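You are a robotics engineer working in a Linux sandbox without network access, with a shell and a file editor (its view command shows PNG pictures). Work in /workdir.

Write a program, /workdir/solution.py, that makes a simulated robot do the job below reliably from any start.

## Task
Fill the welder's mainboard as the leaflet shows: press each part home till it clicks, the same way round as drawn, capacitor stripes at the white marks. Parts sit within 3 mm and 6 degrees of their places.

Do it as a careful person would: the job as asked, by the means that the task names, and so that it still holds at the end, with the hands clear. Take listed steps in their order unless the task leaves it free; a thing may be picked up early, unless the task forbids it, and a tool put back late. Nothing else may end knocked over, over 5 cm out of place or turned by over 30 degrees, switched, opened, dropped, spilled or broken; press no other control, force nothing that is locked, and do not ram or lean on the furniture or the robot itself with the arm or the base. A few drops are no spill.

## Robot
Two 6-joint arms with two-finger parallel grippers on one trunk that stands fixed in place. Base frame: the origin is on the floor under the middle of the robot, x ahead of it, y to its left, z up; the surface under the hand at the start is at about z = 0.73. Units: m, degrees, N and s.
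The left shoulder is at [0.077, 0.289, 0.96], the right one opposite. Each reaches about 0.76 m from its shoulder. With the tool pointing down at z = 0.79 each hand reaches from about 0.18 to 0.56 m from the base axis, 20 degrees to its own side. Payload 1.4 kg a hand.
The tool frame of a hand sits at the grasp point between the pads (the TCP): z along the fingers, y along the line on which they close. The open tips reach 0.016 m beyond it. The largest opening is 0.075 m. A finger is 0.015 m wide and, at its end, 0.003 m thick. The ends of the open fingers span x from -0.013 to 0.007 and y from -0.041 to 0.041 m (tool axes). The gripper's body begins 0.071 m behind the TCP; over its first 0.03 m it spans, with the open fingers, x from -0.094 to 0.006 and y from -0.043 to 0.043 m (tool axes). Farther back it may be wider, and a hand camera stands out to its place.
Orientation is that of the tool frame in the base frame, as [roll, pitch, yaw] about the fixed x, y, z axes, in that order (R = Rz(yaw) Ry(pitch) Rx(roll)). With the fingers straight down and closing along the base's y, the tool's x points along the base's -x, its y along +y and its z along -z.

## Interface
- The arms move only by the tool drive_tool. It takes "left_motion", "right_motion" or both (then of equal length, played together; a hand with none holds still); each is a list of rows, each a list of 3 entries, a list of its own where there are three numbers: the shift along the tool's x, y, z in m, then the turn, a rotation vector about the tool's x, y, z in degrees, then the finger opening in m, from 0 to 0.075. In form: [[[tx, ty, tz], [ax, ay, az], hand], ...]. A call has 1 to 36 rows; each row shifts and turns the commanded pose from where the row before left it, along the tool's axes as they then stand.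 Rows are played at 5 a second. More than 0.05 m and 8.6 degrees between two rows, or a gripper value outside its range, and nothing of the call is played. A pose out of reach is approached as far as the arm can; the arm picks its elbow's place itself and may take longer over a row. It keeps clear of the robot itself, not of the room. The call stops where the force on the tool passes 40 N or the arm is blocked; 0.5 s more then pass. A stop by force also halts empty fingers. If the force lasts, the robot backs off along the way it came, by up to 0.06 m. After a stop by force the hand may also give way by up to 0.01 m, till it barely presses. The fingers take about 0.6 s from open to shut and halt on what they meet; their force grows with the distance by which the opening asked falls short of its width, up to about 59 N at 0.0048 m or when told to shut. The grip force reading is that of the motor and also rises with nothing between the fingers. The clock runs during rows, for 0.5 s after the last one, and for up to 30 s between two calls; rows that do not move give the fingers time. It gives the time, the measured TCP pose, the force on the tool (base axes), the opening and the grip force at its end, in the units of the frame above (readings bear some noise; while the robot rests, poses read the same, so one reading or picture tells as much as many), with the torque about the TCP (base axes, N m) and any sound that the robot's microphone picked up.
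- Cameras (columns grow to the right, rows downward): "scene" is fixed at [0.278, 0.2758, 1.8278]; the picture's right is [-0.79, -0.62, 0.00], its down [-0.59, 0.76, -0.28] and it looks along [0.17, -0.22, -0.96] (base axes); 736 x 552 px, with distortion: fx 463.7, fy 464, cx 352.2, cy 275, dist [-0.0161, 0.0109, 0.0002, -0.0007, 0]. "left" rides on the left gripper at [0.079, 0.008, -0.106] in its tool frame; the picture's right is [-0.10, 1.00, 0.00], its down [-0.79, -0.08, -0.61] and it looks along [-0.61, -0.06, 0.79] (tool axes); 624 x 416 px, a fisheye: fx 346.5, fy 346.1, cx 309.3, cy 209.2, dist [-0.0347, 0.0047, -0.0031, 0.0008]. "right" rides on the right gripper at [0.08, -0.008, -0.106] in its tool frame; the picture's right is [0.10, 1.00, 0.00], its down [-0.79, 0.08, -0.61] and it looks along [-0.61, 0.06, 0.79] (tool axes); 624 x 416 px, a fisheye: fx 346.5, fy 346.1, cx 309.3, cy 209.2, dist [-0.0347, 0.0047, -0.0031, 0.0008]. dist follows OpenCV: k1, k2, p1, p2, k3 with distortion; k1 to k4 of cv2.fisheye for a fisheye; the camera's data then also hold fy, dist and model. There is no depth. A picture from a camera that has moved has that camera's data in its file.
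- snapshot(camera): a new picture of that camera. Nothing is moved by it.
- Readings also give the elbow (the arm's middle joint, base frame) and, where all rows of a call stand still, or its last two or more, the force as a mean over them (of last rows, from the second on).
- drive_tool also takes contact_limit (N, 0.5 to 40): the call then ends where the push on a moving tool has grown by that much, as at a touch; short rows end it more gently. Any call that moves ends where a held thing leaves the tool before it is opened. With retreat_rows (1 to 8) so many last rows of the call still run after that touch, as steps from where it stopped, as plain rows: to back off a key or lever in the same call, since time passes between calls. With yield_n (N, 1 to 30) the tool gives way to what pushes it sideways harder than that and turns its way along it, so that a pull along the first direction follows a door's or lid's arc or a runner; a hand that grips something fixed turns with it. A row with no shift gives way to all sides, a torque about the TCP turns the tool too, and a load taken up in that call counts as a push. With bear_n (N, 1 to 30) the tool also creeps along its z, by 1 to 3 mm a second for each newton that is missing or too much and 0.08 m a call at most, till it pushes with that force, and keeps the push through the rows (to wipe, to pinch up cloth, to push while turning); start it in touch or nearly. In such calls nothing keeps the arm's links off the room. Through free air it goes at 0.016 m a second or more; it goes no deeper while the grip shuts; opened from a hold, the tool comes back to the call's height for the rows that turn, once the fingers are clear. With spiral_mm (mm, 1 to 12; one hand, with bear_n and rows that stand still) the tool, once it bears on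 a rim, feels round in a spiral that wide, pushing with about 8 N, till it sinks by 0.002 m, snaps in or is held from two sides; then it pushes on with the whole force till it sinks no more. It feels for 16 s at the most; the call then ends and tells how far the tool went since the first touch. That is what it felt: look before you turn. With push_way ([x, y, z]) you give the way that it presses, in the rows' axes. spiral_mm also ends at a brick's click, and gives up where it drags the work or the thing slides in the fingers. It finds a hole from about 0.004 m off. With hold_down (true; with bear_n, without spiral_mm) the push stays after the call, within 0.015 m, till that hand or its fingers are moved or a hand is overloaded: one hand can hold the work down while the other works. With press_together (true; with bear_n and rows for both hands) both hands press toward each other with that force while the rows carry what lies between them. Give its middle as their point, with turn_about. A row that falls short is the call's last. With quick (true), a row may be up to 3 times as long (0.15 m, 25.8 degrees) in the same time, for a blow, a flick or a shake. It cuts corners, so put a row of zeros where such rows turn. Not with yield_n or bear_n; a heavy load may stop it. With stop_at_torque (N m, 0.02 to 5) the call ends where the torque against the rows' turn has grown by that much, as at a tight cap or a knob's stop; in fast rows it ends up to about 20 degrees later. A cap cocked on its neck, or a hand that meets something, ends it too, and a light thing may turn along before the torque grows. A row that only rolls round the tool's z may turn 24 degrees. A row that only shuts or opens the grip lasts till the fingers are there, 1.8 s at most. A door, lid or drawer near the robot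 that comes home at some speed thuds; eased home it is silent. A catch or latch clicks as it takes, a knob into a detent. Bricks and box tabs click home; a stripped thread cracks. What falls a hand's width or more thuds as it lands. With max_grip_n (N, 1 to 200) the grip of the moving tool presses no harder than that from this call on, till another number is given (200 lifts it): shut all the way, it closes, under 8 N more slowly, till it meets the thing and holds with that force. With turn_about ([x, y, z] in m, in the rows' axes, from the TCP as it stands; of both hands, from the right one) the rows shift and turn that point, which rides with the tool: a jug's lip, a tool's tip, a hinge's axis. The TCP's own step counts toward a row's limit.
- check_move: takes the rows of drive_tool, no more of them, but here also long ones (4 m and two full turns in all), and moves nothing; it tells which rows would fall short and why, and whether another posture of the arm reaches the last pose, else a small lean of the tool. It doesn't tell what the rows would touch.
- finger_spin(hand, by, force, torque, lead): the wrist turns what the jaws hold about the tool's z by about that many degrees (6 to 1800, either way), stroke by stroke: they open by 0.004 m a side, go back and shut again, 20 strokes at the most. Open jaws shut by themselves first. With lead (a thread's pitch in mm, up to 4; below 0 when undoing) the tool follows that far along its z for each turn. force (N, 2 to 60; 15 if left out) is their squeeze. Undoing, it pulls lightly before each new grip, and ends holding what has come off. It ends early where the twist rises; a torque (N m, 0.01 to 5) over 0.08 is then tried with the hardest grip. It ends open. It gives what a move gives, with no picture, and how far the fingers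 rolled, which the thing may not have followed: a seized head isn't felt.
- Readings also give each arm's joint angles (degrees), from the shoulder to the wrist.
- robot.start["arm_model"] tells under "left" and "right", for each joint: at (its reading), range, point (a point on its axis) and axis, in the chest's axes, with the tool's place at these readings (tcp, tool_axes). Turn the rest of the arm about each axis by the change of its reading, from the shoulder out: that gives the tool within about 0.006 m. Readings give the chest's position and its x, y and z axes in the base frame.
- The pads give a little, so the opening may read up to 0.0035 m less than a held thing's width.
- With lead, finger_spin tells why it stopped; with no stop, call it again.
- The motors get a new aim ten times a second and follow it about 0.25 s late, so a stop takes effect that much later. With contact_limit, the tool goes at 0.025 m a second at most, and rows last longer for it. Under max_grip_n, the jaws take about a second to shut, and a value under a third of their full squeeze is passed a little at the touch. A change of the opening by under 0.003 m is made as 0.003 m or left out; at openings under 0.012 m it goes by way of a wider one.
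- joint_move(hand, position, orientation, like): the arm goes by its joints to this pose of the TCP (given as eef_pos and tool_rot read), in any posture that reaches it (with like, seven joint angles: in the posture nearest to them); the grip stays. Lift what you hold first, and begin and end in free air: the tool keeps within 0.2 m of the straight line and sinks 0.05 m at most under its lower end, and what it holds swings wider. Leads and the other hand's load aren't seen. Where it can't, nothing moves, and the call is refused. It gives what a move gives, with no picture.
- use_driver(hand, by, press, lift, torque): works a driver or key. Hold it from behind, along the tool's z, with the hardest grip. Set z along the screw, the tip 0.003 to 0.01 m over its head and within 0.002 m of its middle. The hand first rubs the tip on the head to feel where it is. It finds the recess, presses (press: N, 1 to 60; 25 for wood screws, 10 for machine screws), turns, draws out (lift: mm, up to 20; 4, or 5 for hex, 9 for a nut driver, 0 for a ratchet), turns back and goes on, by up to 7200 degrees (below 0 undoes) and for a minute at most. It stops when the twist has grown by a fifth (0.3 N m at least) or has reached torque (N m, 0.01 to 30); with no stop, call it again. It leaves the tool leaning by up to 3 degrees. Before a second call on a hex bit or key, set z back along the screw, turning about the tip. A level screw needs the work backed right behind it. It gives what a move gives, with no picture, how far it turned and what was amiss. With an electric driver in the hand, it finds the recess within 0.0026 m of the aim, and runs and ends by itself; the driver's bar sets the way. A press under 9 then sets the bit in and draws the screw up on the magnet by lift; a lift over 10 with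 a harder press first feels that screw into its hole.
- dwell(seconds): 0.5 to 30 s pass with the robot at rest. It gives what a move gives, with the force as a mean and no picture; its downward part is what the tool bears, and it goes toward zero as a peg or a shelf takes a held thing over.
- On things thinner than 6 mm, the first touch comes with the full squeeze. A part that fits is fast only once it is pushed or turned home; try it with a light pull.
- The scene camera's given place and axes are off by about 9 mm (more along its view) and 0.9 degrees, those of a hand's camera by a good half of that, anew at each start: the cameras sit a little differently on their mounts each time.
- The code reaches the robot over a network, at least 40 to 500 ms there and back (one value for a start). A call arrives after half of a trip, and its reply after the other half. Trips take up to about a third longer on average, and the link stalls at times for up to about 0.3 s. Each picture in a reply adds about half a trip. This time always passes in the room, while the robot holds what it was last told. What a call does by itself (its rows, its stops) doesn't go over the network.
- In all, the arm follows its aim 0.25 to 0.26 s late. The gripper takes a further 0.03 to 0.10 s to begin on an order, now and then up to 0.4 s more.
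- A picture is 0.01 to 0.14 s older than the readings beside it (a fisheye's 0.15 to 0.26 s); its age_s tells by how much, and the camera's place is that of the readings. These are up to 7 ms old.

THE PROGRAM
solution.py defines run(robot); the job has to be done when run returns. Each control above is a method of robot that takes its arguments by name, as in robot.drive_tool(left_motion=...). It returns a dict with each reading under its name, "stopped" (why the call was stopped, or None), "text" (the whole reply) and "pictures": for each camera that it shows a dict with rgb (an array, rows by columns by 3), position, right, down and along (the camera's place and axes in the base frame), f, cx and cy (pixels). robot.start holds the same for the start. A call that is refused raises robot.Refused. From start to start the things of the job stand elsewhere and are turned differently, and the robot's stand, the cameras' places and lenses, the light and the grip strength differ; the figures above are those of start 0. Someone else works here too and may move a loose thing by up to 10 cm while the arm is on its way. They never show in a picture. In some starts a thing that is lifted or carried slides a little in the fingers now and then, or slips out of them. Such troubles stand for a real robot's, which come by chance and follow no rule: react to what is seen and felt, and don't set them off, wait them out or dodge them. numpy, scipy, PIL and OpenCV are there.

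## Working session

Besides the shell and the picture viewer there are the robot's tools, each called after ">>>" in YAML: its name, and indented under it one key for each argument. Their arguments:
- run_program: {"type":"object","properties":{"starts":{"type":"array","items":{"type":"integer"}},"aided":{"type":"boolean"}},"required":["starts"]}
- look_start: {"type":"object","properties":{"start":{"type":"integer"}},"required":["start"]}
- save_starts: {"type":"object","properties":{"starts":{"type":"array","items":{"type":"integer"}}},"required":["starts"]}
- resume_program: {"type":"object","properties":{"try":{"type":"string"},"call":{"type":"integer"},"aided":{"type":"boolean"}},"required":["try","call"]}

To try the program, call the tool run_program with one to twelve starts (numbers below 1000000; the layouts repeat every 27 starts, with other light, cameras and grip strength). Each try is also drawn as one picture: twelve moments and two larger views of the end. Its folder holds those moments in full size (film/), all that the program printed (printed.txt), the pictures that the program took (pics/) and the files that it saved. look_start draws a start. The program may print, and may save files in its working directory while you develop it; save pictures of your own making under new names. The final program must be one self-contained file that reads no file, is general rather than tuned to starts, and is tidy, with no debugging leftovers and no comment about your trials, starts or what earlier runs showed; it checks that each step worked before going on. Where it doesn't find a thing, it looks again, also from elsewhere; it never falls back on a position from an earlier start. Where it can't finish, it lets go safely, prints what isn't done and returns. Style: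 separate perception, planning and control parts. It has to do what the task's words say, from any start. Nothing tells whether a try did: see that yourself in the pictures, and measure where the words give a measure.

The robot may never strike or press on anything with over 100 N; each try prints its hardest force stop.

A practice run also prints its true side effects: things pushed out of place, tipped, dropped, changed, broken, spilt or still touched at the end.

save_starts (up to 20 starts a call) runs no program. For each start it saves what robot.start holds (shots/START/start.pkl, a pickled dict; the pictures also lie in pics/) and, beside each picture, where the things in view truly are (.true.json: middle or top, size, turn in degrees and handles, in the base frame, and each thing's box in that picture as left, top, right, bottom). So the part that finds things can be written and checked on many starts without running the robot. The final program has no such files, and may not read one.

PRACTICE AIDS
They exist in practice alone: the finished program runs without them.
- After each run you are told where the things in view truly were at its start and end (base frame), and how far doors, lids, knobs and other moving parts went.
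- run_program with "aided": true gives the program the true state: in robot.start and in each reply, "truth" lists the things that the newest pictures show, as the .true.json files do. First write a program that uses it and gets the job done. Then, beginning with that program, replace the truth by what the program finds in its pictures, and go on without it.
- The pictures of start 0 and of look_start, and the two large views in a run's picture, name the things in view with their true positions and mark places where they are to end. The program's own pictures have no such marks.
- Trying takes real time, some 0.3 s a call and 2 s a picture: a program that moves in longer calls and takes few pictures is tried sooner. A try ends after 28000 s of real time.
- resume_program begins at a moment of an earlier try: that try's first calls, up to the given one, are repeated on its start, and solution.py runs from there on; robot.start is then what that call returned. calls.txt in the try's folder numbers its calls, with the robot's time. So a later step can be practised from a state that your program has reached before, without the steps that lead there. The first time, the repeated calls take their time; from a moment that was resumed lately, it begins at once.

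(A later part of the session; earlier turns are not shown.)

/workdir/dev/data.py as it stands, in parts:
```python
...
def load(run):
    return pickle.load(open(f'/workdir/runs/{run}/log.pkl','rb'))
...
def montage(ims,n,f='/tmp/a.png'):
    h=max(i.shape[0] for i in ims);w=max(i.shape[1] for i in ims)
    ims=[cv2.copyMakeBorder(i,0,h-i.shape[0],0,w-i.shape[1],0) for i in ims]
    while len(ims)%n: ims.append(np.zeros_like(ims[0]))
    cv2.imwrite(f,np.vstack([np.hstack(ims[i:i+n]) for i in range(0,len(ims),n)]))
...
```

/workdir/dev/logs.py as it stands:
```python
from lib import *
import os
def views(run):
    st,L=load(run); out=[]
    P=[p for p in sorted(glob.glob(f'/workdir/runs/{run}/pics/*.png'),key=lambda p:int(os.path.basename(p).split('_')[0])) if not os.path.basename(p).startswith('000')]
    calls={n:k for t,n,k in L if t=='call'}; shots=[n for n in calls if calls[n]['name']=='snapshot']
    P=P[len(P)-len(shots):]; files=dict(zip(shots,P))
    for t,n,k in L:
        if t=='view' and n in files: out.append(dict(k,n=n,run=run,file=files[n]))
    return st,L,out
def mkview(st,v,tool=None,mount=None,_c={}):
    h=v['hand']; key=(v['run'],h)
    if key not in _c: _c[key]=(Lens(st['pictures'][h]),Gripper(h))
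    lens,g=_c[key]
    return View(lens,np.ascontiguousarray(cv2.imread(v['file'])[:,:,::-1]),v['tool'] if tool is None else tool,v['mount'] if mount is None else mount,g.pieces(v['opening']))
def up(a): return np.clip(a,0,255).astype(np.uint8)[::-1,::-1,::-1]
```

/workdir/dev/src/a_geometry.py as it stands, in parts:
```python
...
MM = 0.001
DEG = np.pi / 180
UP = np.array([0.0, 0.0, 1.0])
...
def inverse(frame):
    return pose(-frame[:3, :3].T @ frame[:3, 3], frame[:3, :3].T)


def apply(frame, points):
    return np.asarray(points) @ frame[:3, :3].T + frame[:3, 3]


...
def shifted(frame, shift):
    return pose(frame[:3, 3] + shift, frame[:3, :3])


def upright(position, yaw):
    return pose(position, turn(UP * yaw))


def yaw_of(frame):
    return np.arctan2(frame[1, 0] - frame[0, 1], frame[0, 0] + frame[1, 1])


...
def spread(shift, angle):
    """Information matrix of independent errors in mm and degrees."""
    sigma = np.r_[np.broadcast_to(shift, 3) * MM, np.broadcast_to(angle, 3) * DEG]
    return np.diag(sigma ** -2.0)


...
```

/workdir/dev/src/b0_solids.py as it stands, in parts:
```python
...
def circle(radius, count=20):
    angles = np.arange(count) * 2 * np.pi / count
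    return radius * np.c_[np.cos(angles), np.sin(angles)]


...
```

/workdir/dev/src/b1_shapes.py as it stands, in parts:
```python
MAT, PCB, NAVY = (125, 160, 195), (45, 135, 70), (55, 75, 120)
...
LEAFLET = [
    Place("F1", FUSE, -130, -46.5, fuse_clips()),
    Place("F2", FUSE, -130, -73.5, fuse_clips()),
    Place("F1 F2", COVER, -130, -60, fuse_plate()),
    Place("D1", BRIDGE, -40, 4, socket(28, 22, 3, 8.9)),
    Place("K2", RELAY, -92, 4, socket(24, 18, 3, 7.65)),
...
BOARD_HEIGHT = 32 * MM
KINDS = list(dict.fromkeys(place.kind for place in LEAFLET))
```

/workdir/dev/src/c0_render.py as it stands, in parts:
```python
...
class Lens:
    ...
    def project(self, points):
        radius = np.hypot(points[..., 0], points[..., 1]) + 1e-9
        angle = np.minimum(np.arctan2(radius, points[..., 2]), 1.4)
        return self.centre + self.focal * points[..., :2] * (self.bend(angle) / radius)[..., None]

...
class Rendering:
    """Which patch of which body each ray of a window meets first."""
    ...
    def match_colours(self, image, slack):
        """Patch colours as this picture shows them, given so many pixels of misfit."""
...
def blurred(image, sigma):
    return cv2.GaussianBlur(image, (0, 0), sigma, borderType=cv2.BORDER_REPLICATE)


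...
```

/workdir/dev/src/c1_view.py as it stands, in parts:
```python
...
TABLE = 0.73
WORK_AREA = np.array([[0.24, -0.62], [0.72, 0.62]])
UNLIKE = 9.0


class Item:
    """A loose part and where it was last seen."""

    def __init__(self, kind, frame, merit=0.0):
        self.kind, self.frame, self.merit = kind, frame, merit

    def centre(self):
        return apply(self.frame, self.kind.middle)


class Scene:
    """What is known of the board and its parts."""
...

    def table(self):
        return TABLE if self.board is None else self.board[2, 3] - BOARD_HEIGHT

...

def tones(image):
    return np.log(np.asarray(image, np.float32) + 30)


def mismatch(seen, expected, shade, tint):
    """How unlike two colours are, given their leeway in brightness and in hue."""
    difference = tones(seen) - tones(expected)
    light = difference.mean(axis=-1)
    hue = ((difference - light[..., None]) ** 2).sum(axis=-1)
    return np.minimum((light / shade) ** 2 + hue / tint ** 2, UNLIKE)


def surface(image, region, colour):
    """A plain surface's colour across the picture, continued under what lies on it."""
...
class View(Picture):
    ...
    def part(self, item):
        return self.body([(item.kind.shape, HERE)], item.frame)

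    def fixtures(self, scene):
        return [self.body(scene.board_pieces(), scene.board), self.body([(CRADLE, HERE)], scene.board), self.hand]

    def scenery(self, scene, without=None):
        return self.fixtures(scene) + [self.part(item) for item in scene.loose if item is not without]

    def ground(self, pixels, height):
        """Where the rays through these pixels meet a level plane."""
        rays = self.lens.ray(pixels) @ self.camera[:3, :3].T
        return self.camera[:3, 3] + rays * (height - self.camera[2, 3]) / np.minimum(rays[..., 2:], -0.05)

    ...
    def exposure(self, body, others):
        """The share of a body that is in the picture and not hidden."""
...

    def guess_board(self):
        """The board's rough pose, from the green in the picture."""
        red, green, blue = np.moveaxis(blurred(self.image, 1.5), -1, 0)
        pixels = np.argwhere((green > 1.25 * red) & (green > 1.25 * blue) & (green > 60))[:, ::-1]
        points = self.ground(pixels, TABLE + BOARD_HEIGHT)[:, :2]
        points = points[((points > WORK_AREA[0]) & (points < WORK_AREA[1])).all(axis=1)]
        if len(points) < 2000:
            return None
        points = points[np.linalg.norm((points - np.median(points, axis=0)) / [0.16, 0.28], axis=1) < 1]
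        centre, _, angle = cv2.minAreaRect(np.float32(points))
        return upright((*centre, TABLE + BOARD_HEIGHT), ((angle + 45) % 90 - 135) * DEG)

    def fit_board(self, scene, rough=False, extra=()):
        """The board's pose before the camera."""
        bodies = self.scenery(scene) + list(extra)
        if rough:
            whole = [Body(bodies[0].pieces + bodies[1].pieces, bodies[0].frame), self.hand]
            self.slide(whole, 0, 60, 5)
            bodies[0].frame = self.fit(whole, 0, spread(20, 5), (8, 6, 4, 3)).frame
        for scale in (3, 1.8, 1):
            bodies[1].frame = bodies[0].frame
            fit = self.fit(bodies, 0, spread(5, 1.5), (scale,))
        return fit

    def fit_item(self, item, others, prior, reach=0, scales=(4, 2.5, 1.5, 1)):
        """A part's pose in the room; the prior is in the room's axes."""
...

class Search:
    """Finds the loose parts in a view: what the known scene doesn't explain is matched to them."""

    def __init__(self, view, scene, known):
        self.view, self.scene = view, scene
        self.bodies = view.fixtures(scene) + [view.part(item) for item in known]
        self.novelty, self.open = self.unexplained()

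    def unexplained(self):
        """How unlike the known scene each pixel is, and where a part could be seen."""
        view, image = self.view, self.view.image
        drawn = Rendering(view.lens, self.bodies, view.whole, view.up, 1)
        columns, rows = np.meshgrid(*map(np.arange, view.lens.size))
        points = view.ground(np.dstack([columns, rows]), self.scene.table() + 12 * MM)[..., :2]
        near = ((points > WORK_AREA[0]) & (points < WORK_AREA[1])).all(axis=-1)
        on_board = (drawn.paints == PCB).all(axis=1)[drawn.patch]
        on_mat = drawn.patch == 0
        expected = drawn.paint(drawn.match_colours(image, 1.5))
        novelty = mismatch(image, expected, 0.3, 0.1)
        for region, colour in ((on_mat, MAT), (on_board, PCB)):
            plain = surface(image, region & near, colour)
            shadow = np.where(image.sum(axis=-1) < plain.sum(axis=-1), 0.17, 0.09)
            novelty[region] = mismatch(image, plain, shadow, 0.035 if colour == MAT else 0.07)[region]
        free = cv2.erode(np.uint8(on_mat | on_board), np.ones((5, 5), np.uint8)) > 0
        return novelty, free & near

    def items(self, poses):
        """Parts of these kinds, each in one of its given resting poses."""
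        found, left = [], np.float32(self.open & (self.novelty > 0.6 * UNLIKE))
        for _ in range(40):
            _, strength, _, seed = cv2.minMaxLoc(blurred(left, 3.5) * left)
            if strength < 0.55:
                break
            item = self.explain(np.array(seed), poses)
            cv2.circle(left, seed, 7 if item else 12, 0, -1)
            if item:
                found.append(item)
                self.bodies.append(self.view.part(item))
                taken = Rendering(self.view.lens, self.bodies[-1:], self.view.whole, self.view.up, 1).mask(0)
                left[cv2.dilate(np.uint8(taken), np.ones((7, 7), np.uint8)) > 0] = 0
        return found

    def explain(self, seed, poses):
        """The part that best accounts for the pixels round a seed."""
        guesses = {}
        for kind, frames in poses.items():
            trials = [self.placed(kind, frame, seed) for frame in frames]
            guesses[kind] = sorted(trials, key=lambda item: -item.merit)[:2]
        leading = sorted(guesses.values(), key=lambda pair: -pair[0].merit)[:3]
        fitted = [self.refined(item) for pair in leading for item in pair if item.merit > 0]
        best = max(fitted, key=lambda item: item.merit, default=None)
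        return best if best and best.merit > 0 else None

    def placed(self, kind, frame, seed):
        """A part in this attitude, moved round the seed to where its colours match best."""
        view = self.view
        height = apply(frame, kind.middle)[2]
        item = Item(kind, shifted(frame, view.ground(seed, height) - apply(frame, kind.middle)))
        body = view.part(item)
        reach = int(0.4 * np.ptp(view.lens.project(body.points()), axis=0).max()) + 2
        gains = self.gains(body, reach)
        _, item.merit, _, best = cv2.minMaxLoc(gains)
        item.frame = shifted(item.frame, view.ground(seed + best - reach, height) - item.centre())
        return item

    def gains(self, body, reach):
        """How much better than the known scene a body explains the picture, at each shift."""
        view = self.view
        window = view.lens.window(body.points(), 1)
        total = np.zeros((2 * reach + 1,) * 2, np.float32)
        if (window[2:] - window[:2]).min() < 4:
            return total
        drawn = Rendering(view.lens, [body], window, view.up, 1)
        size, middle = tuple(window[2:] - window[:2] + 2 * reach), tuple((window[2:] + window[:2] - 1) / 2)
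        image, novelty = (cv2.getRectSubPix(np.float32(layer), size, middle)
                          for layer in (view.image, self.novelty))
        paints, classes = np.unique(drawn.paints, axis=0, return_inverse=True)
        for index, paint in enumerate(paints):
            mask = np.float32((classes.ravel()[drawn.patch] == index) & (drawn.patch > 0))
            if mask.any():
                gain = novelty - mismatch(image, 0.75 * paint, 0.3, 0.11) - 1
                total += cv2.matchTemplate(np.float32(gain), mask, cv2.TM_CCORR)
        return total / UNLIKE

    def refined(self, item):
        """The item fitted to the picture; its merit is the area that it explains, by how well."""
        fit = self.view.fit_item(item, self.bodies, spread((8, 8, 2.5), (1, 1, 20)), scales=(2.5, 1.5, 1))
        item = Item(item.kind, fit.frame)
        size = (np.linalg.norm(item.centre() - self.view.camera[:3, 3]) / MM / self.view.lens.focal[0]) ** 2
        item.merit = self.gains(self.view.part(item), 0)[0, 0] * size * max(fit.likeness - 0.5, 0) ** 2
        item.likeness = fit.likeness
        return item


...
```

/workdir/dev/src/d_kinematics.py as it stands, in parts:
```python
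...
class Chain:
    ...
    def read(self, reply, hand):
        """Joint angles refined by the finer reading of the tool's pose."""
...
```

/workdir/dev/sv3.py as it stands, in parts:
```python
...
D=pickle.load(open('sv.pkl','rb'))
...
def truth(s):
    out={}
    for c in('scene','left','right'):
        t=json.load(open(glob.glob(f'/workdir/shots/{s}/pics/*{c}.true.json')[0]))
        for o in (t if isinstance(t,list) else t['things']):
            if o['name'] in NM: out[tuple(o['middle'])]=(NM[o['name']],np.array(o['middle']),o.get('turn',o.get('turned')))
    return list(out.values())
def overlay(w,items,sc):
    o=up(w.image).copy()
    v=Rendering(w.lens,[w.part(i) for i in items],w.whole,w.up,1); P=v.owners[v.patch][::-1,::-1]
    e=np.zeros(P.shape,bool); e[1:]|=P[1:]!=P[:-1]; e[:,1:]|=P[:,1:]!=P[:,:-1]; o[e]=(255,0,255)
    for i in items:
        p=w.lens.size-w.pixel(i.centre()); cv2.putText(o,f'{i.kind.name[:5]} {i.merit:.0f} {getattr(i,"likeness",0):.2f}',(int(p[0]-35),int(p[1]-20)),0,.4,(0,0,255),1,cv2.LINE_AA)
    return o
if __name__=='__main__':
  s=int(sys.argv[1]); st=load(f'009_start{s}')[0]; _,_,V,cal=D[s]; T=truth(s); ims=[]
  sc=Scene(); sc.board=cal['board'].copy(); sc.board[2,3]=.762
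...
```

```bash
cd /workdir/dev; export OMP_NUM_THREADS=1; sed -i "s/o\['middle'\]/o['centre']/g; s/o.get('turn',o.get('turned'))/o['yaw']/" sv3.py; python3 sv3.py 0
```

```text
2 5.3 s
   capacitor          261 0.97 capacitor      [-3.53  4.29 -2.42] 1
   capacitor          277 0.98 capacitor      [-4.12  5.64 -1.82] 0
   capacitor          319 0.99 capacitor      [-5.94  7.95 -3.56] -2
   capacitor          308 0.98 capacitor      [-0.46  4.6  -3.45] 1
   diode bridge       55 0.99 diode bridge   [-6.51  4.02  1.16] 1
   relay              44 0.87 capacitor      [ -85.74 -106.42   -7.67] -84
   relay              4 0.85 fuse           [-19.55  16.81  12.04] 47
   choke              46 0.91 choke          [ 1.65  4.25 -0.42] 7
   relay              38 0.81 capacitor      [-58.03 -99.2   -7.07] -30
   relay              7 0.67 capacitor      [-81.69 -93.93  -8.27] -78
   relay              78 0.89 capacitor      [ -57.69 -120.18   -8.11] -57
   relay              40 0.83 capacitor      [ -87.47 -109.85   -8.04] -56
   relay              50 0.89 capacitor      [ -84.92 -107.62   -7.26] -96
   relay              45 0.96 capacitor      [ -44.71 -162.02   -9.11] -19
   relay              50 0.8 fuse cover     [ -7.69 161.49   4.16] -49
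   relay              13 0.62 fuse cover     [ 19.61 172.91   4.9 ] -5
   relay              0 0.52 fuse cover     [ 48.94 172.97   5.15] -29
3 2.9 s
   diode bridge       151 0.99 diode bridge   [-5.83  0.21 -3.44] 1
   capacitor          289 0.98 capacitor      [-6.61  3.22 -3.51] 0
   capacitor          284 0.99 capacitor      [-3.95  1.46 -2.86] 0
   capacitor          252 0.98 capacitor      [-3.27  0.34 -2.56] 3
   capacitor          292 0.99 capacitor      [-1.13  1.26 -2.81] 0
   relay              152 0.92 relay          [-4.    0.01  0.72] 2
   relay              4 0.95 fuse cover     [  5.36 -10.33   5.06] 15
   fuse               15 0.76 fuse           [-4.42  2.62  0.4 ] 0
   fuse               33 0.9 fuse           [-3.65  1.7   0.64] 2
   relay              128 0.91 fuse cover     [ 37.61 167.97   4.68] -7
4 5.9 s
   relay              129 0.95 relay          [-5.47  2.98  1.08] 1
   fuse cover         379 0.93 fuse cover     [-7.37  6.04 -1.21] 1
   diode bridge       159 0.99 diode bridge   [-5.3   6.11 -0.47] 1
   capacitor          275 0.99 capacitor      [-3.81  7.33 -0.28] 2
   capacitor          301 0.99 capacitor      [-5.97  8.88 -0.57] -1
   relay              69 0.81 relay          [ 106.2  -140.96    0.69] 46
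   transformer        174 0.94 transformer    [ 5.55 -0.24 -0.54] 2
   relay              126 0.94 relay          [-4.42  2.25  1.09] 1
   capacitor          1 0.55 relay          [ 113.99 -159.03    6.76] -10
   heat sink          8 0.65 heat sink      [ 18.79 -47.59   1.02] -36
   choke              46 0.93 gate card      [ 4.74  7.26 -0.11] -7
   relay              112 0.98 capacitor      [ -86.68 -159.13   -8.36] -54
   relay              12 0.63 choke          [ 50.19 -46.37  -7.94] -35
   four-way terminal  43 0.97 gate card      [-36.99  66.56 -10.85] -17
   relay              131 0.92 relay          [ 103.9  -144.24    1.59] 39
   fuse               37 0.89 fuse           [-2.34  4.   -0.52] 4
   fuse               36 0.89 fuse           [-4.73  4.79  0.13] 0
   relay              112 0.89 relay          [ 105.03 -124.98    0.33] 37
   heat sink          24 0.79 heat sink      [ 2.71 -4.53 -2.54] 5
   relay              31 0.94 choke          [-95.83 174.11  -7.11] -8
   relay              45 0.78 capacitor      [-109.2  -196.73   -8.23] -53
   relay              34 0.91 choke          [-80.33  66.35  -6.96] 11
   relay              32 0.88 relay          [  78.54 -154.56   -1.33] 89
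   relay              102 0.86 relay          [ 108.93 -179.48    0.17] 29
   relay              28 0.96 choke          [-96.82 149.06  -6.69] 28
5 3.3 s
   fuse cover         334 0.95 fuse cover     [-7.23  3.78 -2.08] 1
   diode bridge       156 0.98 diode bridge   [-4.62  2.85 -1.71] 1
   relay              131 0.91 relay          [-5.8   2.11  1.76] 2
   capacitor          275 0.99 capacitor      [-5.03  4.01  1.41] 0
   capacitor          310 0.98 capacitor      [-1.55  4.62 -0.66] -3
   relay              167 0.94 relay          [-4.97  2.26  2.62] 1
   fuse               5 0.7 capacitor      [-13.26   4.8  -20.91] 44
   fuse cover         6 0.68 choke          [ 62.06 -46.54 -13.81] 51
   fuse               31 0.85 fuse           [-3.73  2.72 -0.18] 5
   fuse               31 0.88 fuse           [-2.24  2.23 -0.1 ] 3
   relay              134 0.96 choke          [-86.94 185.93  -6.39] -17
   fuse               7 0.75 capacitor      [  4.29  -1.71 -19.01] 46
8 7.4 s
   transformer        10 0.61 gate card      [-110.95 -213.8    -0.73] -19
   transformer        242 0.97 transformer    [2.88 4.28 3.22] 2
   gate card          164 0.98 gate card      [ 9.12  4.19 -2.69] 1
   relay              109 0.85 gate card      [ -53.07 -242.29   -4.99] -92
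   relay              117 0.86 gate card      [  -3.25 -241.42   -5.35] -92
   relay              138 0.89 gate card      [  45.59 -241.19   -5.95] -94
   heat sink          2 0.68 gate card      [  74.43 -103.09   -4.74] -16
   relay              57 0.76 gate card      [ 104.   -242.27   -5.02] -39
   snubber            61 0.98 heat sink      [ 32.96 -63.85  -0.03] 19
   choke              102 0.89 choke          [ 5.68  8.81 -3.19] 2
   four-way terminal  111 0.97 transformer    [  6.11 -78.69  -3.52] -23
   capacitor          78 0.81 gate card      [ 146.63 -243.2     3.73] 29
   fuse cover         42 0.75 gate card      [ -78.26 -223.72  -11.47] -6
   relay              44 0.72 gate card      [  31.43 -241.75   -3.97] -29
   relay              112 0.86 gate card      [  82.54 -238.55   -3.63] -3
   capacitor          253 0.99 capacitor      [-3.76 13.58 -1.24] 5
   relay              60 0.83 gate card      [  49.75 -229.08   -5.46] -72
   transformer        25 0.67 gate card      [  82.16 -211.5    -0.48] 3
   relay              9 0.72 choke          [-34.04  72.51  -6.91] 5
   relay              100 0.94 capacitor      [  18.16 -124.16   -8.82] 42
   transformer        16 0.65 gate card      [ -18.04 -212.55   -0.09] -4
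   transformer        12 0.62 gate card      [  38.28 -211.6     0.09] 2
   diode bridge       38 0.78 gate card      [ 101.26 -201.69  -13.29] -12
   relay              16 0.82 choke          [-30.94  72.73  -7.18] -4
   relay              55 0.92 capacitor      [-103.18  -83.91   -8.23] -68
9 5.6 s
   relay              95 0.87 gate card      [ -88.21 -208.81   -4.58] -4
   relay              80 0.83 gate card      [ -55.68 -208.13   -4.27] -4
   relay              53 0.77 gate card      [ -22.8  -207.56   -4.8 ] 0
   transformer        225 0.96 transformer    [5.02 6.12 0.58] 2
   relay              23 0.68 gate card      [  18.28 -205.95   -5.91] 3
   gate card          154 0.98 gate card      [ 9.66  5.43 -0.35] 2
   relay              70 0.87 gate card      [  43.66 -198.33   -5.29] -4
   relay              66 0.79 gate card      [ 129.71 -202.86   -5.04] 8
   snubber            56 0.96 heat sink      [ 33.15 -62.81  -0.29] 19
   heat sink          43 0.94 heat sink      [5.14 2.11 1.33] 1
   two-way terminal   8 0.97 gate card      [  77.65 -110.91   -7.66] -12
   four-way terminal  102 0.97 gate card      [-39.31  67.75  -5.33] -18
   transformer        62 0.81 gate card      [-115.75 -217.69   -1.94] -7
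   choke              94 0.9 choke          [ 6.82 11.16 -3.26] 1
   heat sink          25 0.85 heat sink      [1.69 2.   2.01] -3
   relay              125 0.97 choke          [-95.89 173.4   -6.71] 71
   relay              74 0.82 gate card      [ 111.93 -206.72   -5.57] -20
   fuse cover         8 0.6 gate card      [  94.26 -228.57   -9.31] -43
   relay              3 0.56 gate card      [ -17.13 -213.75   -5.37] 0
10 10.0 s
   snubber            99 0.96 heat sink      [ 33.51 -62.98  -3.6 ] 18
   heat sink          46 0.96 heat sink      [ 3.14  2.54 -0.28] 0
   relay              0 0.51 gate card      [-113.81 -260.14   -4.81] 5
   fuse cover         62 0.76 gate card      [-104.52 -249.18  -10.89] -36
   gate card          165 0.98 gate card      [ 9.92  3.3  -3.7 ] 0
   relay              50 0.75 gate card      [ -24.56 -269.02   -4.12] 5
   relay              30 0.71 gate card      [  15.68 -232.76   -6.24] -36
   snubber            119 0.97 heat sink      [-59.26 -60.95  -1.71] -9
   relay              54 0.75 gate card      [-127.3  -238.44   -4.78] -9
   relay              143 0.89 gate card      [ -77.06 -237.74   -5.94] -94
   transformer        33 0.71 gate card      [ -12.55 -214.95   -1.9 ] 0
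   capacitor          119 0.87 gate card      [  76.2  -252.34    3.02] 20
   capacitor          40 0.73 gate card      [  72.94 -229.12    1.52] 17
   four-way terminal  53 0.97 gate card      [-39.33  68.62 -10.5 ] -19
   two-way terminal   29 0.96 gate card      [  71.89 -108.6    -7.58] -13
   relay              57 0.78 gate card      [ -36.26 -233.94   -5.97] -45
   relay              62 0.84 choke          [-104.99  145.2    -5.61] -2
   gate card          51 0.97 gate card      [ 4.85  1.27 -1.83] 2
   capacitor          237 0.94 capacitor      [-2.81 13.51 -1.38] 1
   capacitor          259 0.99 capacitor      [-2.71 14.15 -1.5 ] 6
   relay              88 0.81 gate card      [ -40.53 -237.01   -5.42] -79
   relay              116 0.9 relay          [-3.51  8.8  -0.7 ] -2
   relay              61 0.76 gate card      [ -85.81 -237.5    -4.29] -16
   heat sink          28 0.87 heat sink      [1.49 3.14 0.53] 1
   capacitor          190 0.99 capacitor      [-0.08 13.39 -2.03] 3
   transformer        32 0.7 gate card      [  18.43 -238.92   -1.86] -33
   capacitor          26 0.69 gate card      [  68.72 -208.48    1.61] 18
   relay              135 0.88 gate card      [-110.06 -236.69   -3.93] -17
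   relay              91 0.94 choke          [-100.75  124.35   -6.3 ] 10
   transformer        83 0.83 gate card      [  -7.09 -213.69   -0.94] -5
   relay              26 0.68 gate card      [ -78.03 -233.65   -5.09] 18
   relay              59 0.75 gate card      [ -49.24 -237.02   -3.14] -37
   relay              45 0.98 capacitor      [-35.04 -82.89  -9.19] -27
   relay              0 0.78 capacitor      [ 19.74 -82.36  -9.38] -48
   relay              38 0.71 gate card      [  74.4  -262.01   -5.37] -44
   relay              83 0.94 choke          [-59.74 114.64  -5.39] 44
   transformer        41 0.74 gate card      [-111.33 -214.52   -1.51] -8
   relay              1 0.69 heat sink      [132.38 111.47  -1.26] 37
   transformer        23 0.68 gate card      [ -49.19 -214.27   -1.71] -4
11 8.8 s
   relay              2 0.63 gate card      [-123.24 -234.23   -5.  ] -77
   relay              102 0.88 gate card      [ -95.16 -234.14   -4.72] -36
   relay              118 0.9 gate card      [ -70.76 -233.75   -5.03] -44
   relay              87 0.84 gate card      [ -46.15 -233.35   -4.61] -35
   relay              122 0.91 gate card      [ -27.94 -233.29   -4.9 ] -36
   relay              63 0.79 gate card      [  31.06 -231.85   -5.12] -34
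   relay              20 0.66 gate card      [  57.81 -232.86   -4.6 ] -25
   relay              58 0.78 gate card      [-121.2  -208.78   -4.74] 5
   relay              49 0.76 gate card      [ -76.17 -207.38   -6.08] 2
   relay              34 0.72 gate card      [ -40.34 -207.02   -4.84] 34
   relay              69 0.8 gate card      [  46.17 -205.33   -5.27] 13
   transformer        247 0.98 transformer    [4.82 6.18 0.46] 2
   gate card          146 0.99 gate card      [4.92 2.36 1.44] 1
   snubber            118 0.96 heat sink      [ 33.52 -62.07  -1.33] 18
   heat sink          43 0.97 heat sink      [ 4.3   3.56 -0.01] 1
   snubber            98 0.97 heat sink      [-58.25 -58.76  -1.81] -9
   relay              160 0.94 relay          [ 112.32 -175.51   -0.27] 58
   two-way terminal   47 0.98 gate card      [  73.99 -110.24   -7.67] -12
   four-way terminal  88 0.97 transformer    [  7.1  -78.81  -6.75] -23
   choke              77 0.87 choke          [ 6.12  8.92 -0.91] 2
   transformer        100 0.84 gate card      [ 111.9  -211.31   -1.12] -5
   relay              148 0.95 gate card      [  15.53 -233.32   -5.17] -36
   heat sink          38 0.89 heat sink      [ 3.16  5.08 -0.19] 6
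   relay              49 0.76 gate card      [  48.75 -205.55   -5.91] -12
   capacitor          188 0.99 capacitor      [-3.14 11.43 -0.98] 5
   fuse cover         15 0.65 gate card      [  20.94 -223.36   -8.92] -1
   relay              101 0.97 relay          [  50.65 -140.91   -0.26] 35
   relay              167 0.97 relay          [ 107.55 -159.21   -0.24] 64
   relay              88 0.86 gate card      [  12.21 -235.71   -5.07] -82
   relay              58 0.93 capacitor      [-103.03 -174.28   -8.1 ] -68
```

View /tmp/a.png

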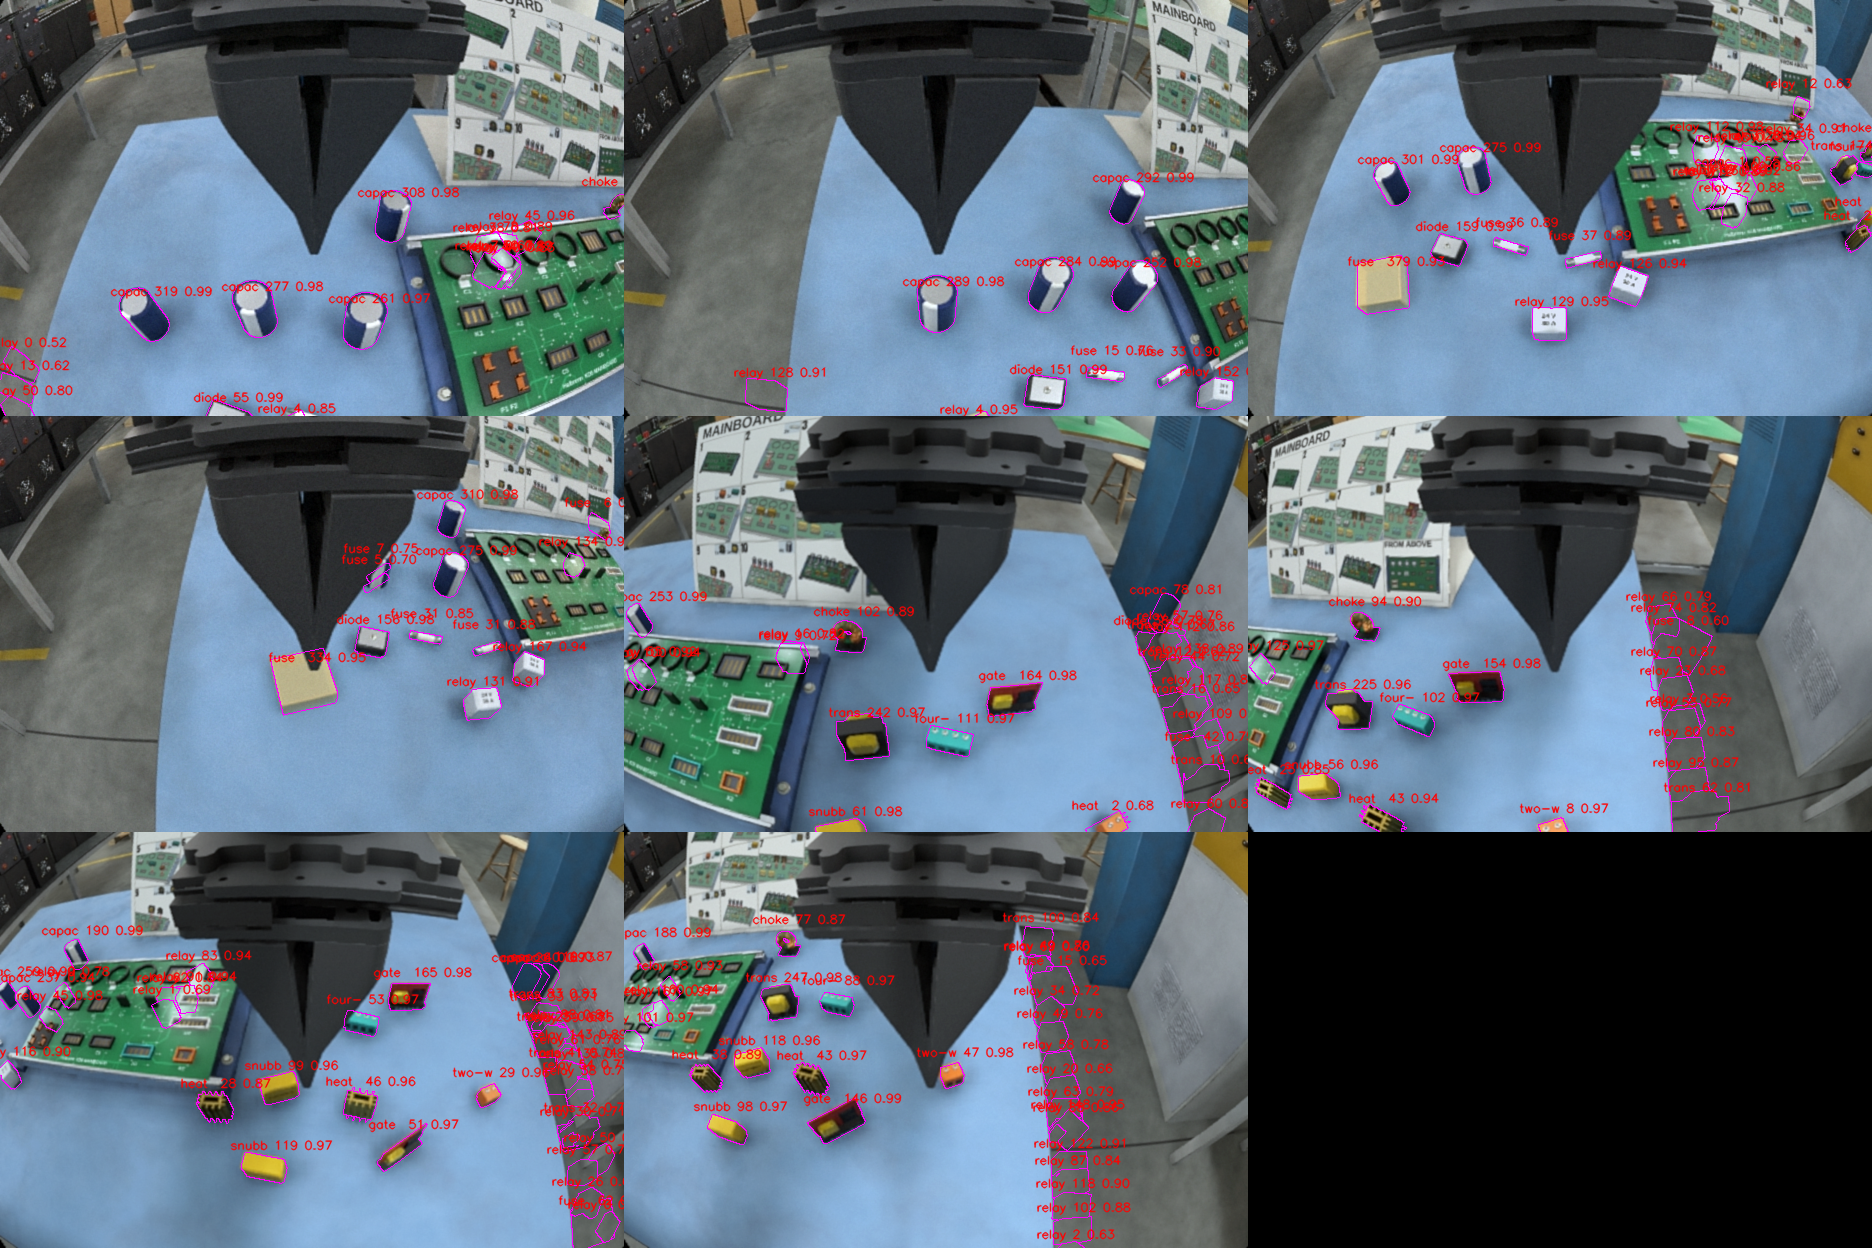

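```bash
cd /workdir/dev; export OMP_NUM_THREADS=1; python3 - <<'E'
import re
s=open('src/c1_view.py').read()
s=s.replace('''    def __init__(self, kind, frame, merit=0.0):
        self.kind, self.frame, self.merit = kind, frame, merit

    def centre(self):
        return apply(self.frame, self.kind.middle)
''','''    def __init__(self, kind, frame):
        self.kind, self.frame = kind, frame
        self.merit = self.likeness = self.fill = 0.0

    def centre(self):
        return apply(self.frame, self.kind.middle)
''')
s=s.replace('''    def table(self):
''','''    def move_board(self, board):
        """Take a better estimate of the board's pose; the parts were placed by it."""
        for item in self.loose:
            item.frame = board @ inverse(self.board) @ item.frame
        self.board = board

    def missing(self, kind):
        """How many parts of this kind are neither on the board nor known to lie somewhere."""
        wanted = sum(place.kind is kind and place not in self.filled for place in LEAFLET)
        return wanted - sum(item.kind is kind for item in self.loose)

    def table(self):
''')
a=s.index('    def guess_board'); b=s.index('    def fit_board')
s=s[:a]+'''    def guess_board(self):
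        """The board's rough pose, from the large green areas of the picture."""
        red, green, blue = np.moveaxis(blurred(self.image, 1.5), -1, 0)
        mask = np.uint8((green > 1.35 * red) & (green > 1.25 * blue) & (green > 50))
        _, labels, stats, _ = cv2.connectedComponentsWithStats(cv2.morphologyEx(mask, cv2.MORPH_OPEN, disc(2)))
        areas = np.r_[0, stats[1:, cv2.CC_STAT_AREA]]
        if areas.max() < 2000:
            return None
        points = self.ground(np.argwhere((areas > 0.08 * areas.max())[labels])[:, ::-1], TABLE + BOARD_HEIGHT)
        centre, _, angle = cv2.minAreaRect(np.float32(points[:, :2]))
        return upright((*centre, TABLE + BOARD_HEIGHT), ((angle + 45) % 90 - 135) * DEG)

'''+s[b:]
s=s.replace('''def tones(image):''','''def disc(radius):
    return cv2.getStructuringElement(cv2.MORPH_ELLIPSE, (2 * radius + 1,) * 2)


def tones(image):''')
a=s.index('class Search')
s=s[:a]+'''class Search:
    """Finds the loose parts in a view: what the bare scene doesn't explain is matched to them."""

    def __init__(self, view, scene):
        self.view, self.scene = view, scene
        self.bodies = view.fixtures(scene)
        drawn = Rendering(view.lens, self.bodies, view.whole, view.up, 1)
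        points = view.ground(np.dstack(np.meshgrid(*map(np.arange, view.lens.size))), scene.table())[..., :2]
        near = ((points > WORK_AREA[0]) & (points < WORK_AREA[1])).all(axis=-1)
        near &= np.linalg.norm(points - view.camera[:2, 3], axis=-1) < SIGHT
        on_mat, on_board = drawn.patch == 0, (drawn.paints == PCB).all(axis=1)[drawn.patch]
        self.novelty = mismatch(view.image, drawn.paint(drawn.match_colours(view.image, 1.5)), 0.3, 0.1)
        for region, colour, tint in ((on_mat, MAT, 0.035), (on_board, PCB, 0.07)):
            plain = surface(view.image, region & near, colour)
            shade = np.where(view.image.sum(axis=-1) < plain.sum(axis=-1), 0.17, 0.09)
            self.novelty[region] = mismatch(view.image, plain, shade, tint)[region]
        table = self.table_top(points, on_mat & near & (mismatch(view.image, MAT, 0.3, 0.06) < 4))
        self.novelty[on_mat & ~table] *= 0.3
        self.on_mat, self.on_board = (cv2.erode(np.uint8(region & near), disc(2)) > 0
                                      for region in (on_mat & table, on_board))

    @staticmethod
    def table_top(points, mat):
        """Pixels that lie within the outline of the mat."""
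        mat = cv2.erode(np.uint8(mat), disc(2)) > 0
        cells = np.clip((points - WORK_AREA[0]) / (2 * MM), 0, 999).astype(np.int32)
        plan = np.zeros((1000, 1000), np.uint8)
        if mat.any():
            cv2.fillConvexPoly(plan, cv2.convexHull(cells[mat]), 1)
        return plan[cells[..., 1], cells[..., 0]] > 0

    def update(self):
        """Follow the known parts that are in view, and forget those that have gone."""
        view, scene, confirmed = self.view, self.scene, []
        for item in sorted(scene.loose, key=self.distance):
            others = view.scenery(scene, item)
            if self.distance(item) > SIGHT or view.exposure(view.part(item), others) < 0.75:
                continue
            found = self.refined(item, others, reach=14)
            if self.believable(found) and not self.overlaps(found, item):
                item.frame, item.likeness = found.frame, found.likeness
                confirmed.append(item)
            else:
                scene.loose.remove(item)
        return confirmed

    def discover(self, poses, region):
        """Add to the scene the parts that lie in a region, each in one of its given poses."""
        view, found = self.view, []
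        left = np.float32(region & (self.novelty > 0.6 * UNLIKE))
        for item in self.scene.loose:
            left[self.covered(item)] = 0
        for _ in range(20):
            _, strength, _, seed = cv2.minMaxLoc(blurred(left, 3.5) * left)
            if strength < 0.55:
                break
            item = self.explain(np.array(seed), poses)
            cv2.circle(left, seed, 12, 0, -1)
            if item and self.believable(item):
                left[self.covered(item)] = 0
                if view.exposure(view.part(item), view.scenery(self.scene)) > 0.75 and not self.overlaps(item):
                    self.scene.loose.append(item)
                    found.append(item)
        return found

    def distance(self, item):
        return np.linalg.norm(item.centre() - self.view.camera[:3, 3])

    def covered(self, item):
        drawn = Rendering(self.view.lens, [self.view.part(item)], self.view.whole, self.view.up, 1)
        return cv2.dilate(np.uint8(drawn.mask(0)), disc(4)) > 0

    @staticmethod
    def believable(item):
        return item.likeness > 0.72 and item.fill > 0.25

    def overlaps(self, item, former=None):
        return any(np.linalg.norm(item.centre() - other.centre()) < 0.4 * (min(item.kind.size) + min(other.kind.size))
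                   for other in self.scene.loose if other is not former)

    def explain(self, seed, poses):
        """The part that best accounts for the pixels round a seed."""
        guesses = [sorted((self.placed(kind, frame, seed) for frame in frames), key=lambda item: -item.merit)[:2]
                   for kind, frames in poses.items()]
        leading = sorted(guesses, key=lambda pair: -pair[0].merit)[:3]
        others = self.view.scenery(self.scene)
        fitted = [self.refined(item, others) for pair in leading for item in pair if item.merit > 0]
        return max(fitted, key=lambda item: item.merit, default=None)

    def placed(self, kind, frame, seed):
        """A part in this attitude, moved round the seed to where its colours match best."""
        view = self.view
        height = apply(frame, kind.middle)[2]
        item = Item(kind, shifted(frame, view.ground(seed, height) - apply(frame, kind.middle)))
        body = view.part(item)
        reach = int(0.4 * np.ptp(view.lens.project(body.points()), axis=0).max()) + 2
        _, item.merit, _, best = cv2.minMaxLoc(self.gains([body], reach)[0])
        item.frame = shifted(item.frame, view.ground(seed + best - reach, height) - item.centre())
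        return item

    def gains(self, bodies, reach):
        """By how many pixels the first body explains the picture better, at each shift; and its area."""
        view = self.view
        window = view.lens.window(bodies[0].points(), 1)
        total = np.zeros((2 * reach + 1,) * 2, np.float32)
        if (window[2:] - window[:2]).min() < 4:
            return total, 1
        drawn = Rendering(view.lens, bodies, window, view.up, 1)
        size, middle = tuple(window[2:] - window[:2] + 2 * reach), tuple((window[2:] + window[:2] - 1) / 2)
        image, novelty = (cv2.getRectSubPix(np.float32(layer), size, middle) for layer in (view.image, self.novelty))
        shown, paints = drawn.mask(0), drawn.paints[drawn.patch]
        for paint in np.unique(drawn.paints[drawn.owners == 0], axis=0):
            mask = np.float32(shown & (paints == paint).all(axis=-1))
            if mask.any():
                gain = novelty - mismatch(image, 0.75 * paint, 0.3, 0.11) - 1
                total += cv2.matchTemplate(np.float32(gain), mask, cv2.TM_CCORR)
        return total / UNLIKE, max(shown.sum(), 1)

    def refined(self, item, others, reach=0):
        """The item fitted to the picture; its merit is the area that it explains, by how well."""
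        fit = self.view.fit_item(item, others, spread((8, 8, 2.5), (1, 1, 20)), reach, (3, 2, 1.3, 1))
        item = Item(item.kind, fit.frame)
        gain, area = self.gains([self.view.part(item)] + others, 0)
        item.likeness, item.fill = fit.likeness, gain[0, 0] / area
        item.merit = gain[0, 0] * max(fit.likeness - 0.5, 0) ** 2
        return item


def standing_poses(kinds, table):
    """Upright poses in which the parts are laid out."""
    return {kind: [upright(UP * table, (yaw - 90) * DEG) for yaw in (-36, -12, 12, 36)] for kind in kinds}
'''
s=s.replace("UNLIKE = 9.0\n","SIGHT = 0.42\nUNLIKE = 9.0\n")
open('src/c1_view.py','w').write(s)
E
cat > sv4.py <<'E'
from sv3 import *
for s in map(int,sys.argv[1:]):
  st=load(f'009_start{s}')[0]; _,_,V,cal=D[s]; T=truth(s); ims=[]
  sc=Scene(); sc.board=cal['board'].copy(); sc.board[2,3]=.762; g=[]
  for k,v in enumerate(V):
    w=mkview(st,v,sc.board@inverse(v['seen'])@v['mount']); t=time.time()
    if k%6<2:
        b=w.guess_board(); g.append(np.r_[(b[:2,3]-sc.board[:2,3])*1e3,(yaw_of(b)-yaw_of(sc.board))/DEG].round()); continue
    S=Search(w,sc); n=list(sc.loose); c=S.update(); gone=[i.kind.name for i in n if i not in sc.loose]; it=S.discover(standing_poses(KINDS,sc.table()),S.on_mat)
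    print(s,k,round(time.time()-t,1),'s conf',len(c),'gone',gone,[(i.kind.name[:6],round(float(i.likeness),2),round(float(i.fill),2)) for i in it])
  print('  guess',*g); print('  missing',{k.name:sc.missing(k) for k in KINDS if sc.missing(k)})
  pickle.dump([(KINDS.index(i.kind),i.frame) for i in sc.loose]+[sc.board],open(f'lay{s}.pkl','wb'))
E
(python3 sv4.py 0 1 2 > /tmp/o1 &  python3 sv4.py 3 4 5 > /tmp/o2; wait); cat /tmp/o1 /tmp/o2
```

```text
0 2 2.5 s conf 0 gone [] [('capaci', 0.97, 0.73), ('capaci', 0.99, 0.71), ('capaci', 0.99, 0.74), ('capaci', 0.98, 0.63)]
0 3 1.8 s conf 3 gone [] [('diode ', 0.99, 0.6), ('relay', 0.92, 0.71), ('fuse', 0.76, 0.61), ('fuse', 0.9, 0.6)]
0 4 1.7 s conf 2 gone ['fuse', 'fuse'] [('relay', 0.97, 0.64), ('fuse c', 0.93, 0.59), ('fuse', 0.88, 0.65), ('fuse', 0.89, 0.64)]
0 5 0.6 s conf 3 gone ['fuse'] [('fuse', 0.83, 0.72)]
0 8 2.6 s conf 0 gone [] [('transf', 0.97, 0.57), ('gate c', 0.98, 0.46), ('choke', 0.89, 0.54), ('four-w', 0.97, 0.51)]
0 9 3.1 s conf 3 gone [] [('heat s', 0.95, 0.3)]
0 10 3.7 s conf 0 gone ['heat sink'] [('snubbe', 0.96, 0.39), ('snubbe', 0.97, 0.51), ('gate c', 0.97, 0.28), ('choke', 0.75, 0.4)]
0 11 1.8 s conf 1 gone [] [('two-wa', 0.98, 0.38)]
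  guess [1261.  377.   14.] [ 13.  -4. -11.] [1551. -805.  -23.] [0. 0. 0.]
  missing {'heat sink': 2, 'choke': -1}
1 2 3.4 s conf 0 gone [] [('fuse c', 0.91, 0.65), ('relay', 0.94, 0.65), ('capaci', 0.97, 0.68), ('capaci', 0.98, 0.57), ('capaci', 0.98, 0.53), ('capaci', 0.99, 0.54), ('fuse', 0.92, 0.69), ('fuse', 0.9, 0.64)]
1 3 1.6 s conf 6 gone ['fuse', 'fuse'] [('relay', 0.93, 0.64), ('fuse', 0.85, 0.65), ('fuse', 0.82, 0.55)]
1 4 1.3 s conf 1 gone ['fuse', 'fuse'] [('diode ', 0.98, 0.67), ('fuse', 0.86, 0.61), ('fuse', 0.92, 0.7)]
1 5 0.6 s conf 2 gone ['fuse'] []
1 8 3.2 s conf 0 gone [] [('transf', 0.94, 0.37), ('choke', 0.86, 0.55), ('gate c', 0.98, 0.49), ('gate c', 0.97, 0.44)]
1 9 2.2 s conf 3 gone [] []
1 10 4.4 s conf 1 gone [] [('snubbe', 0.96, 0.56), ('snubbe', 0.95, 0.43), ('four-w', 0.94, 0.44), ('two-wa', 0.95, 0.29)]
1 11 1.0 s conf 2 gone [] []
  guess [ 1.  3. -0.] [ 2. -3. -4.] [1477. -785.  -24.] [0. 1. 0.]
  missing {'fuse': 1, 'heat sink': 2}
2 2 3.6 s conf 0 gone [] [('capaci', 0.99, 0.74), ('capaci', 0.98, 0.74), ('capaci', 0.96, 0.73), ('capaci', 0.98, 0.73), ('relay', 0.9, 0.61), ('fuse', 0.72, 0.56), ('fuse', 0.89, 0.83)]
2 3 0.8 s conf 4 gone [] [('relay', 0.86, 0.6)]
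2 4 1.6 s conf 3 gone [] [('fuse c', 0.96, 0.68), ('diode ', 0.98, 0.71), ('fuse', 0.88, 0.7), ('fuse', 0.87, 0.62)]
2 5 0.6 s conf 3 gone ['fuse'] []
2 8 5.8 s conf 0 gone [] [('snubbe', 0.94, 0.4), ('choke', 0.83, 0.51), ('transf', 0.94, 0.48), ('gate c', 0.97, 0.48), ('gate c', 0.98, 0.42), ('fuse', 0.89, 0.33), ('fuse', 0.88, 0.85)]
2 9 2.4 s conf 3 gone [] [('two-wa', 0.97, 0.41)]
2 10 4.8 s conf 2 gone [] [('choke', 0.77, 0.28), ('four-w', 0.97, 0.42)]
2 11 2.2 s conf 3 gone [] []
  guess [1712.  334.    8.] [ 1.  1. -1.] [ 983. -540.  -23.] [  1. -11.   0.]
  missing {'fuse': -3, 'snubber': 1, 'heat sink': 2, 'choke': -1}
3 2 3.4 s conf 0 gone [] [('relay', 0.95, 0.63), ('fuse c', 0.96, 0.59), ('capaci', 0.99, 0.67), ('capaci', 0.99, 0.69), ('capaci', 0.98, 0.62), ('relay', 0.94, 0.64), ('capaci', 0.99, 0.61), ('fuse', 0.84, 0.63)]
3 3 0.9 s conf 6 gone ['fuse'] [('fuse', 0.86, 0.62)]
3 4 0.9 s conf 2 gone [] [('diode ', 0.99, 0.65), ('fuse', 0.9, 0.73)]
3 5 0.7 s conf 3 gone ['fuse'] [('fuse', 0.86, 0.63)]
3 8 2.6 s conf 0 gone [] [('gate c', 0.98, 0.53), ('transf', 0.96, 0.55), ('gate c', 0.96, 0.4), ('choke', 0.87, 0.52)]
3 9 3.0 s conf 2 gone [] [('two-wa', 0.95, 0.53), ('snubbe', 0.93, 0.31)]
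3 10 4.1 s conf 2 gone [] [('snubbe', 0.98, 0.43), ('four-w', 0.96, 0.43)]
3 11 2.5 s conf 3 gone [] [('choke', 0.78, 0.25)]
  guess [1361.  358.   11.] [ 1. -1. -2.] [ 970. -513.  -25.] [0. 0. 0.]
  missing {'heat sink': 2, 'choke': -1}
4 2 3.1 s conf 0 gone [] [('fuse c', 0.95, 0.67), ('capaci', 0.96, 0.71), ('relay', 0.91, 0.68), ('capaci', 0.98, 0.6), ('capaci', 0.94, 0.65), ('fuse', 0.85, 0.53)]
4 3 1.4 s conf 4 gone [] [('capaci', 0.99, 0.66), ('relay', 0.93, 0.74)]
4 4 1.5 s conf 1 gone [] [('diode ', 0.99, 0.64), ('snubbe', 0.94, 0.28), ('fuse', 0.8, 0.66), ('fuse', 0.95, 0.69)]
4 5 0.6 s conf 2 gone ['fuse'] [('fuse', 0.82, 0.6)]
4 8 3.1 s conf 0 gone [] [('choke', 0.85, 0.51), ('transf', 0.97, 0.56), ('heat s', 0.96, 0.27), ('gate c', 0.98, 0.36), ('fuse', 0.82, 0.8), ('fuse', 0.85, 0.71)]
4 9 3.2 s conf 2 gone ['heat sink'] [('gate c', 0.95, 0.37)]
4 10 5.2 s conf 1 gone ['snubber'] [('snubbe', 0.97, 0.43), ('four-w', 0.97, 0.57)]
4 11 3.0 s conf 2 gone [] [('two-wa', 0.97, 0.49)]
  guess [1548.  322.    5.] [ 0.  0. -0.] [1501. -723.  -24.] [1. 0. 1.]
  missing {'fuse': -3, 'snubber': 1, 'heat sink': 2}
5 2 3.2 s conf 0 gone [] [('diode ', 0.98, 0.63), ('relay', 0.94, 0.65), ('capaci', 0.99, 0.7), ('capaci', 0.99, 0.72), ('capaci', 0.97, 0.67), ('capaci', 0.99, 0.66)]
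5 3 1.5 s conf 5 gone ['relay'] [('relay', 0.93, 0.7), ('relay', 0.89, 0.71)]
5 4 1.4 s conf 3 gone [] [('fuse c', 0.96, 0.63), ('fuse', 0.92, 0.7), ('fuse', 0.93, 0.69)]
5 5 0.9 s conf 3 gone ['fuse', 'fuse'] [('fuse', 0.78, 0.66), ('fuse', 0.79, 0.72)]
5 8 5.1 s conf 0 gone [] [('gate c', 0.98, 0.47), ('choke', 0.87, 0.57), ('transf', 0.94, 0.55), ('gate c', 0.98, 0.38)]
5 9 3.2 s conf 3 gone [] [('four-w', 0.93, 0.5)]
5 10 1.4 s conf 2 gone [] [('snubbe', 0.97, 0.5), ('snubbe', 0.97, 0.43), ('two-wa', 0.96, 0.44)]
5 11 1.2 s conf 4 gone [] []
  guess [1286.  377.   13.] [ 13.  -6. -12.] [1595. -796.  -23.] [ 4.  1. 10.]
  missing {'heat sink': 2}
```

```bash
cd /workdir/dev; export OMP_NUM_THREADS=1; cat > sv5.py <<'E'
from sv3 import *
ims=[]
for s,k in ((2,8),(4,8),(2,2),(2,10),(4,4),(1,10)):
    st=load(f'009_start{s}')[0]; _,_,V,cal=D[s]; v=V[k]
    sc=Scene(); sc.board=cal['board'].copy(); sc.board[2,3]=.762
    w=mkview(st,v,sc.board@inverse(v['seen'])@v['mount']); S=Search(w,sc); it=S.discover(standing_poses(KINDS,sc.table()),S.on_mat)
    ims.append(overlay(w,it,sc))
montage(ims,3)
E
python3 sv5.py
```

```text
(no output)
```

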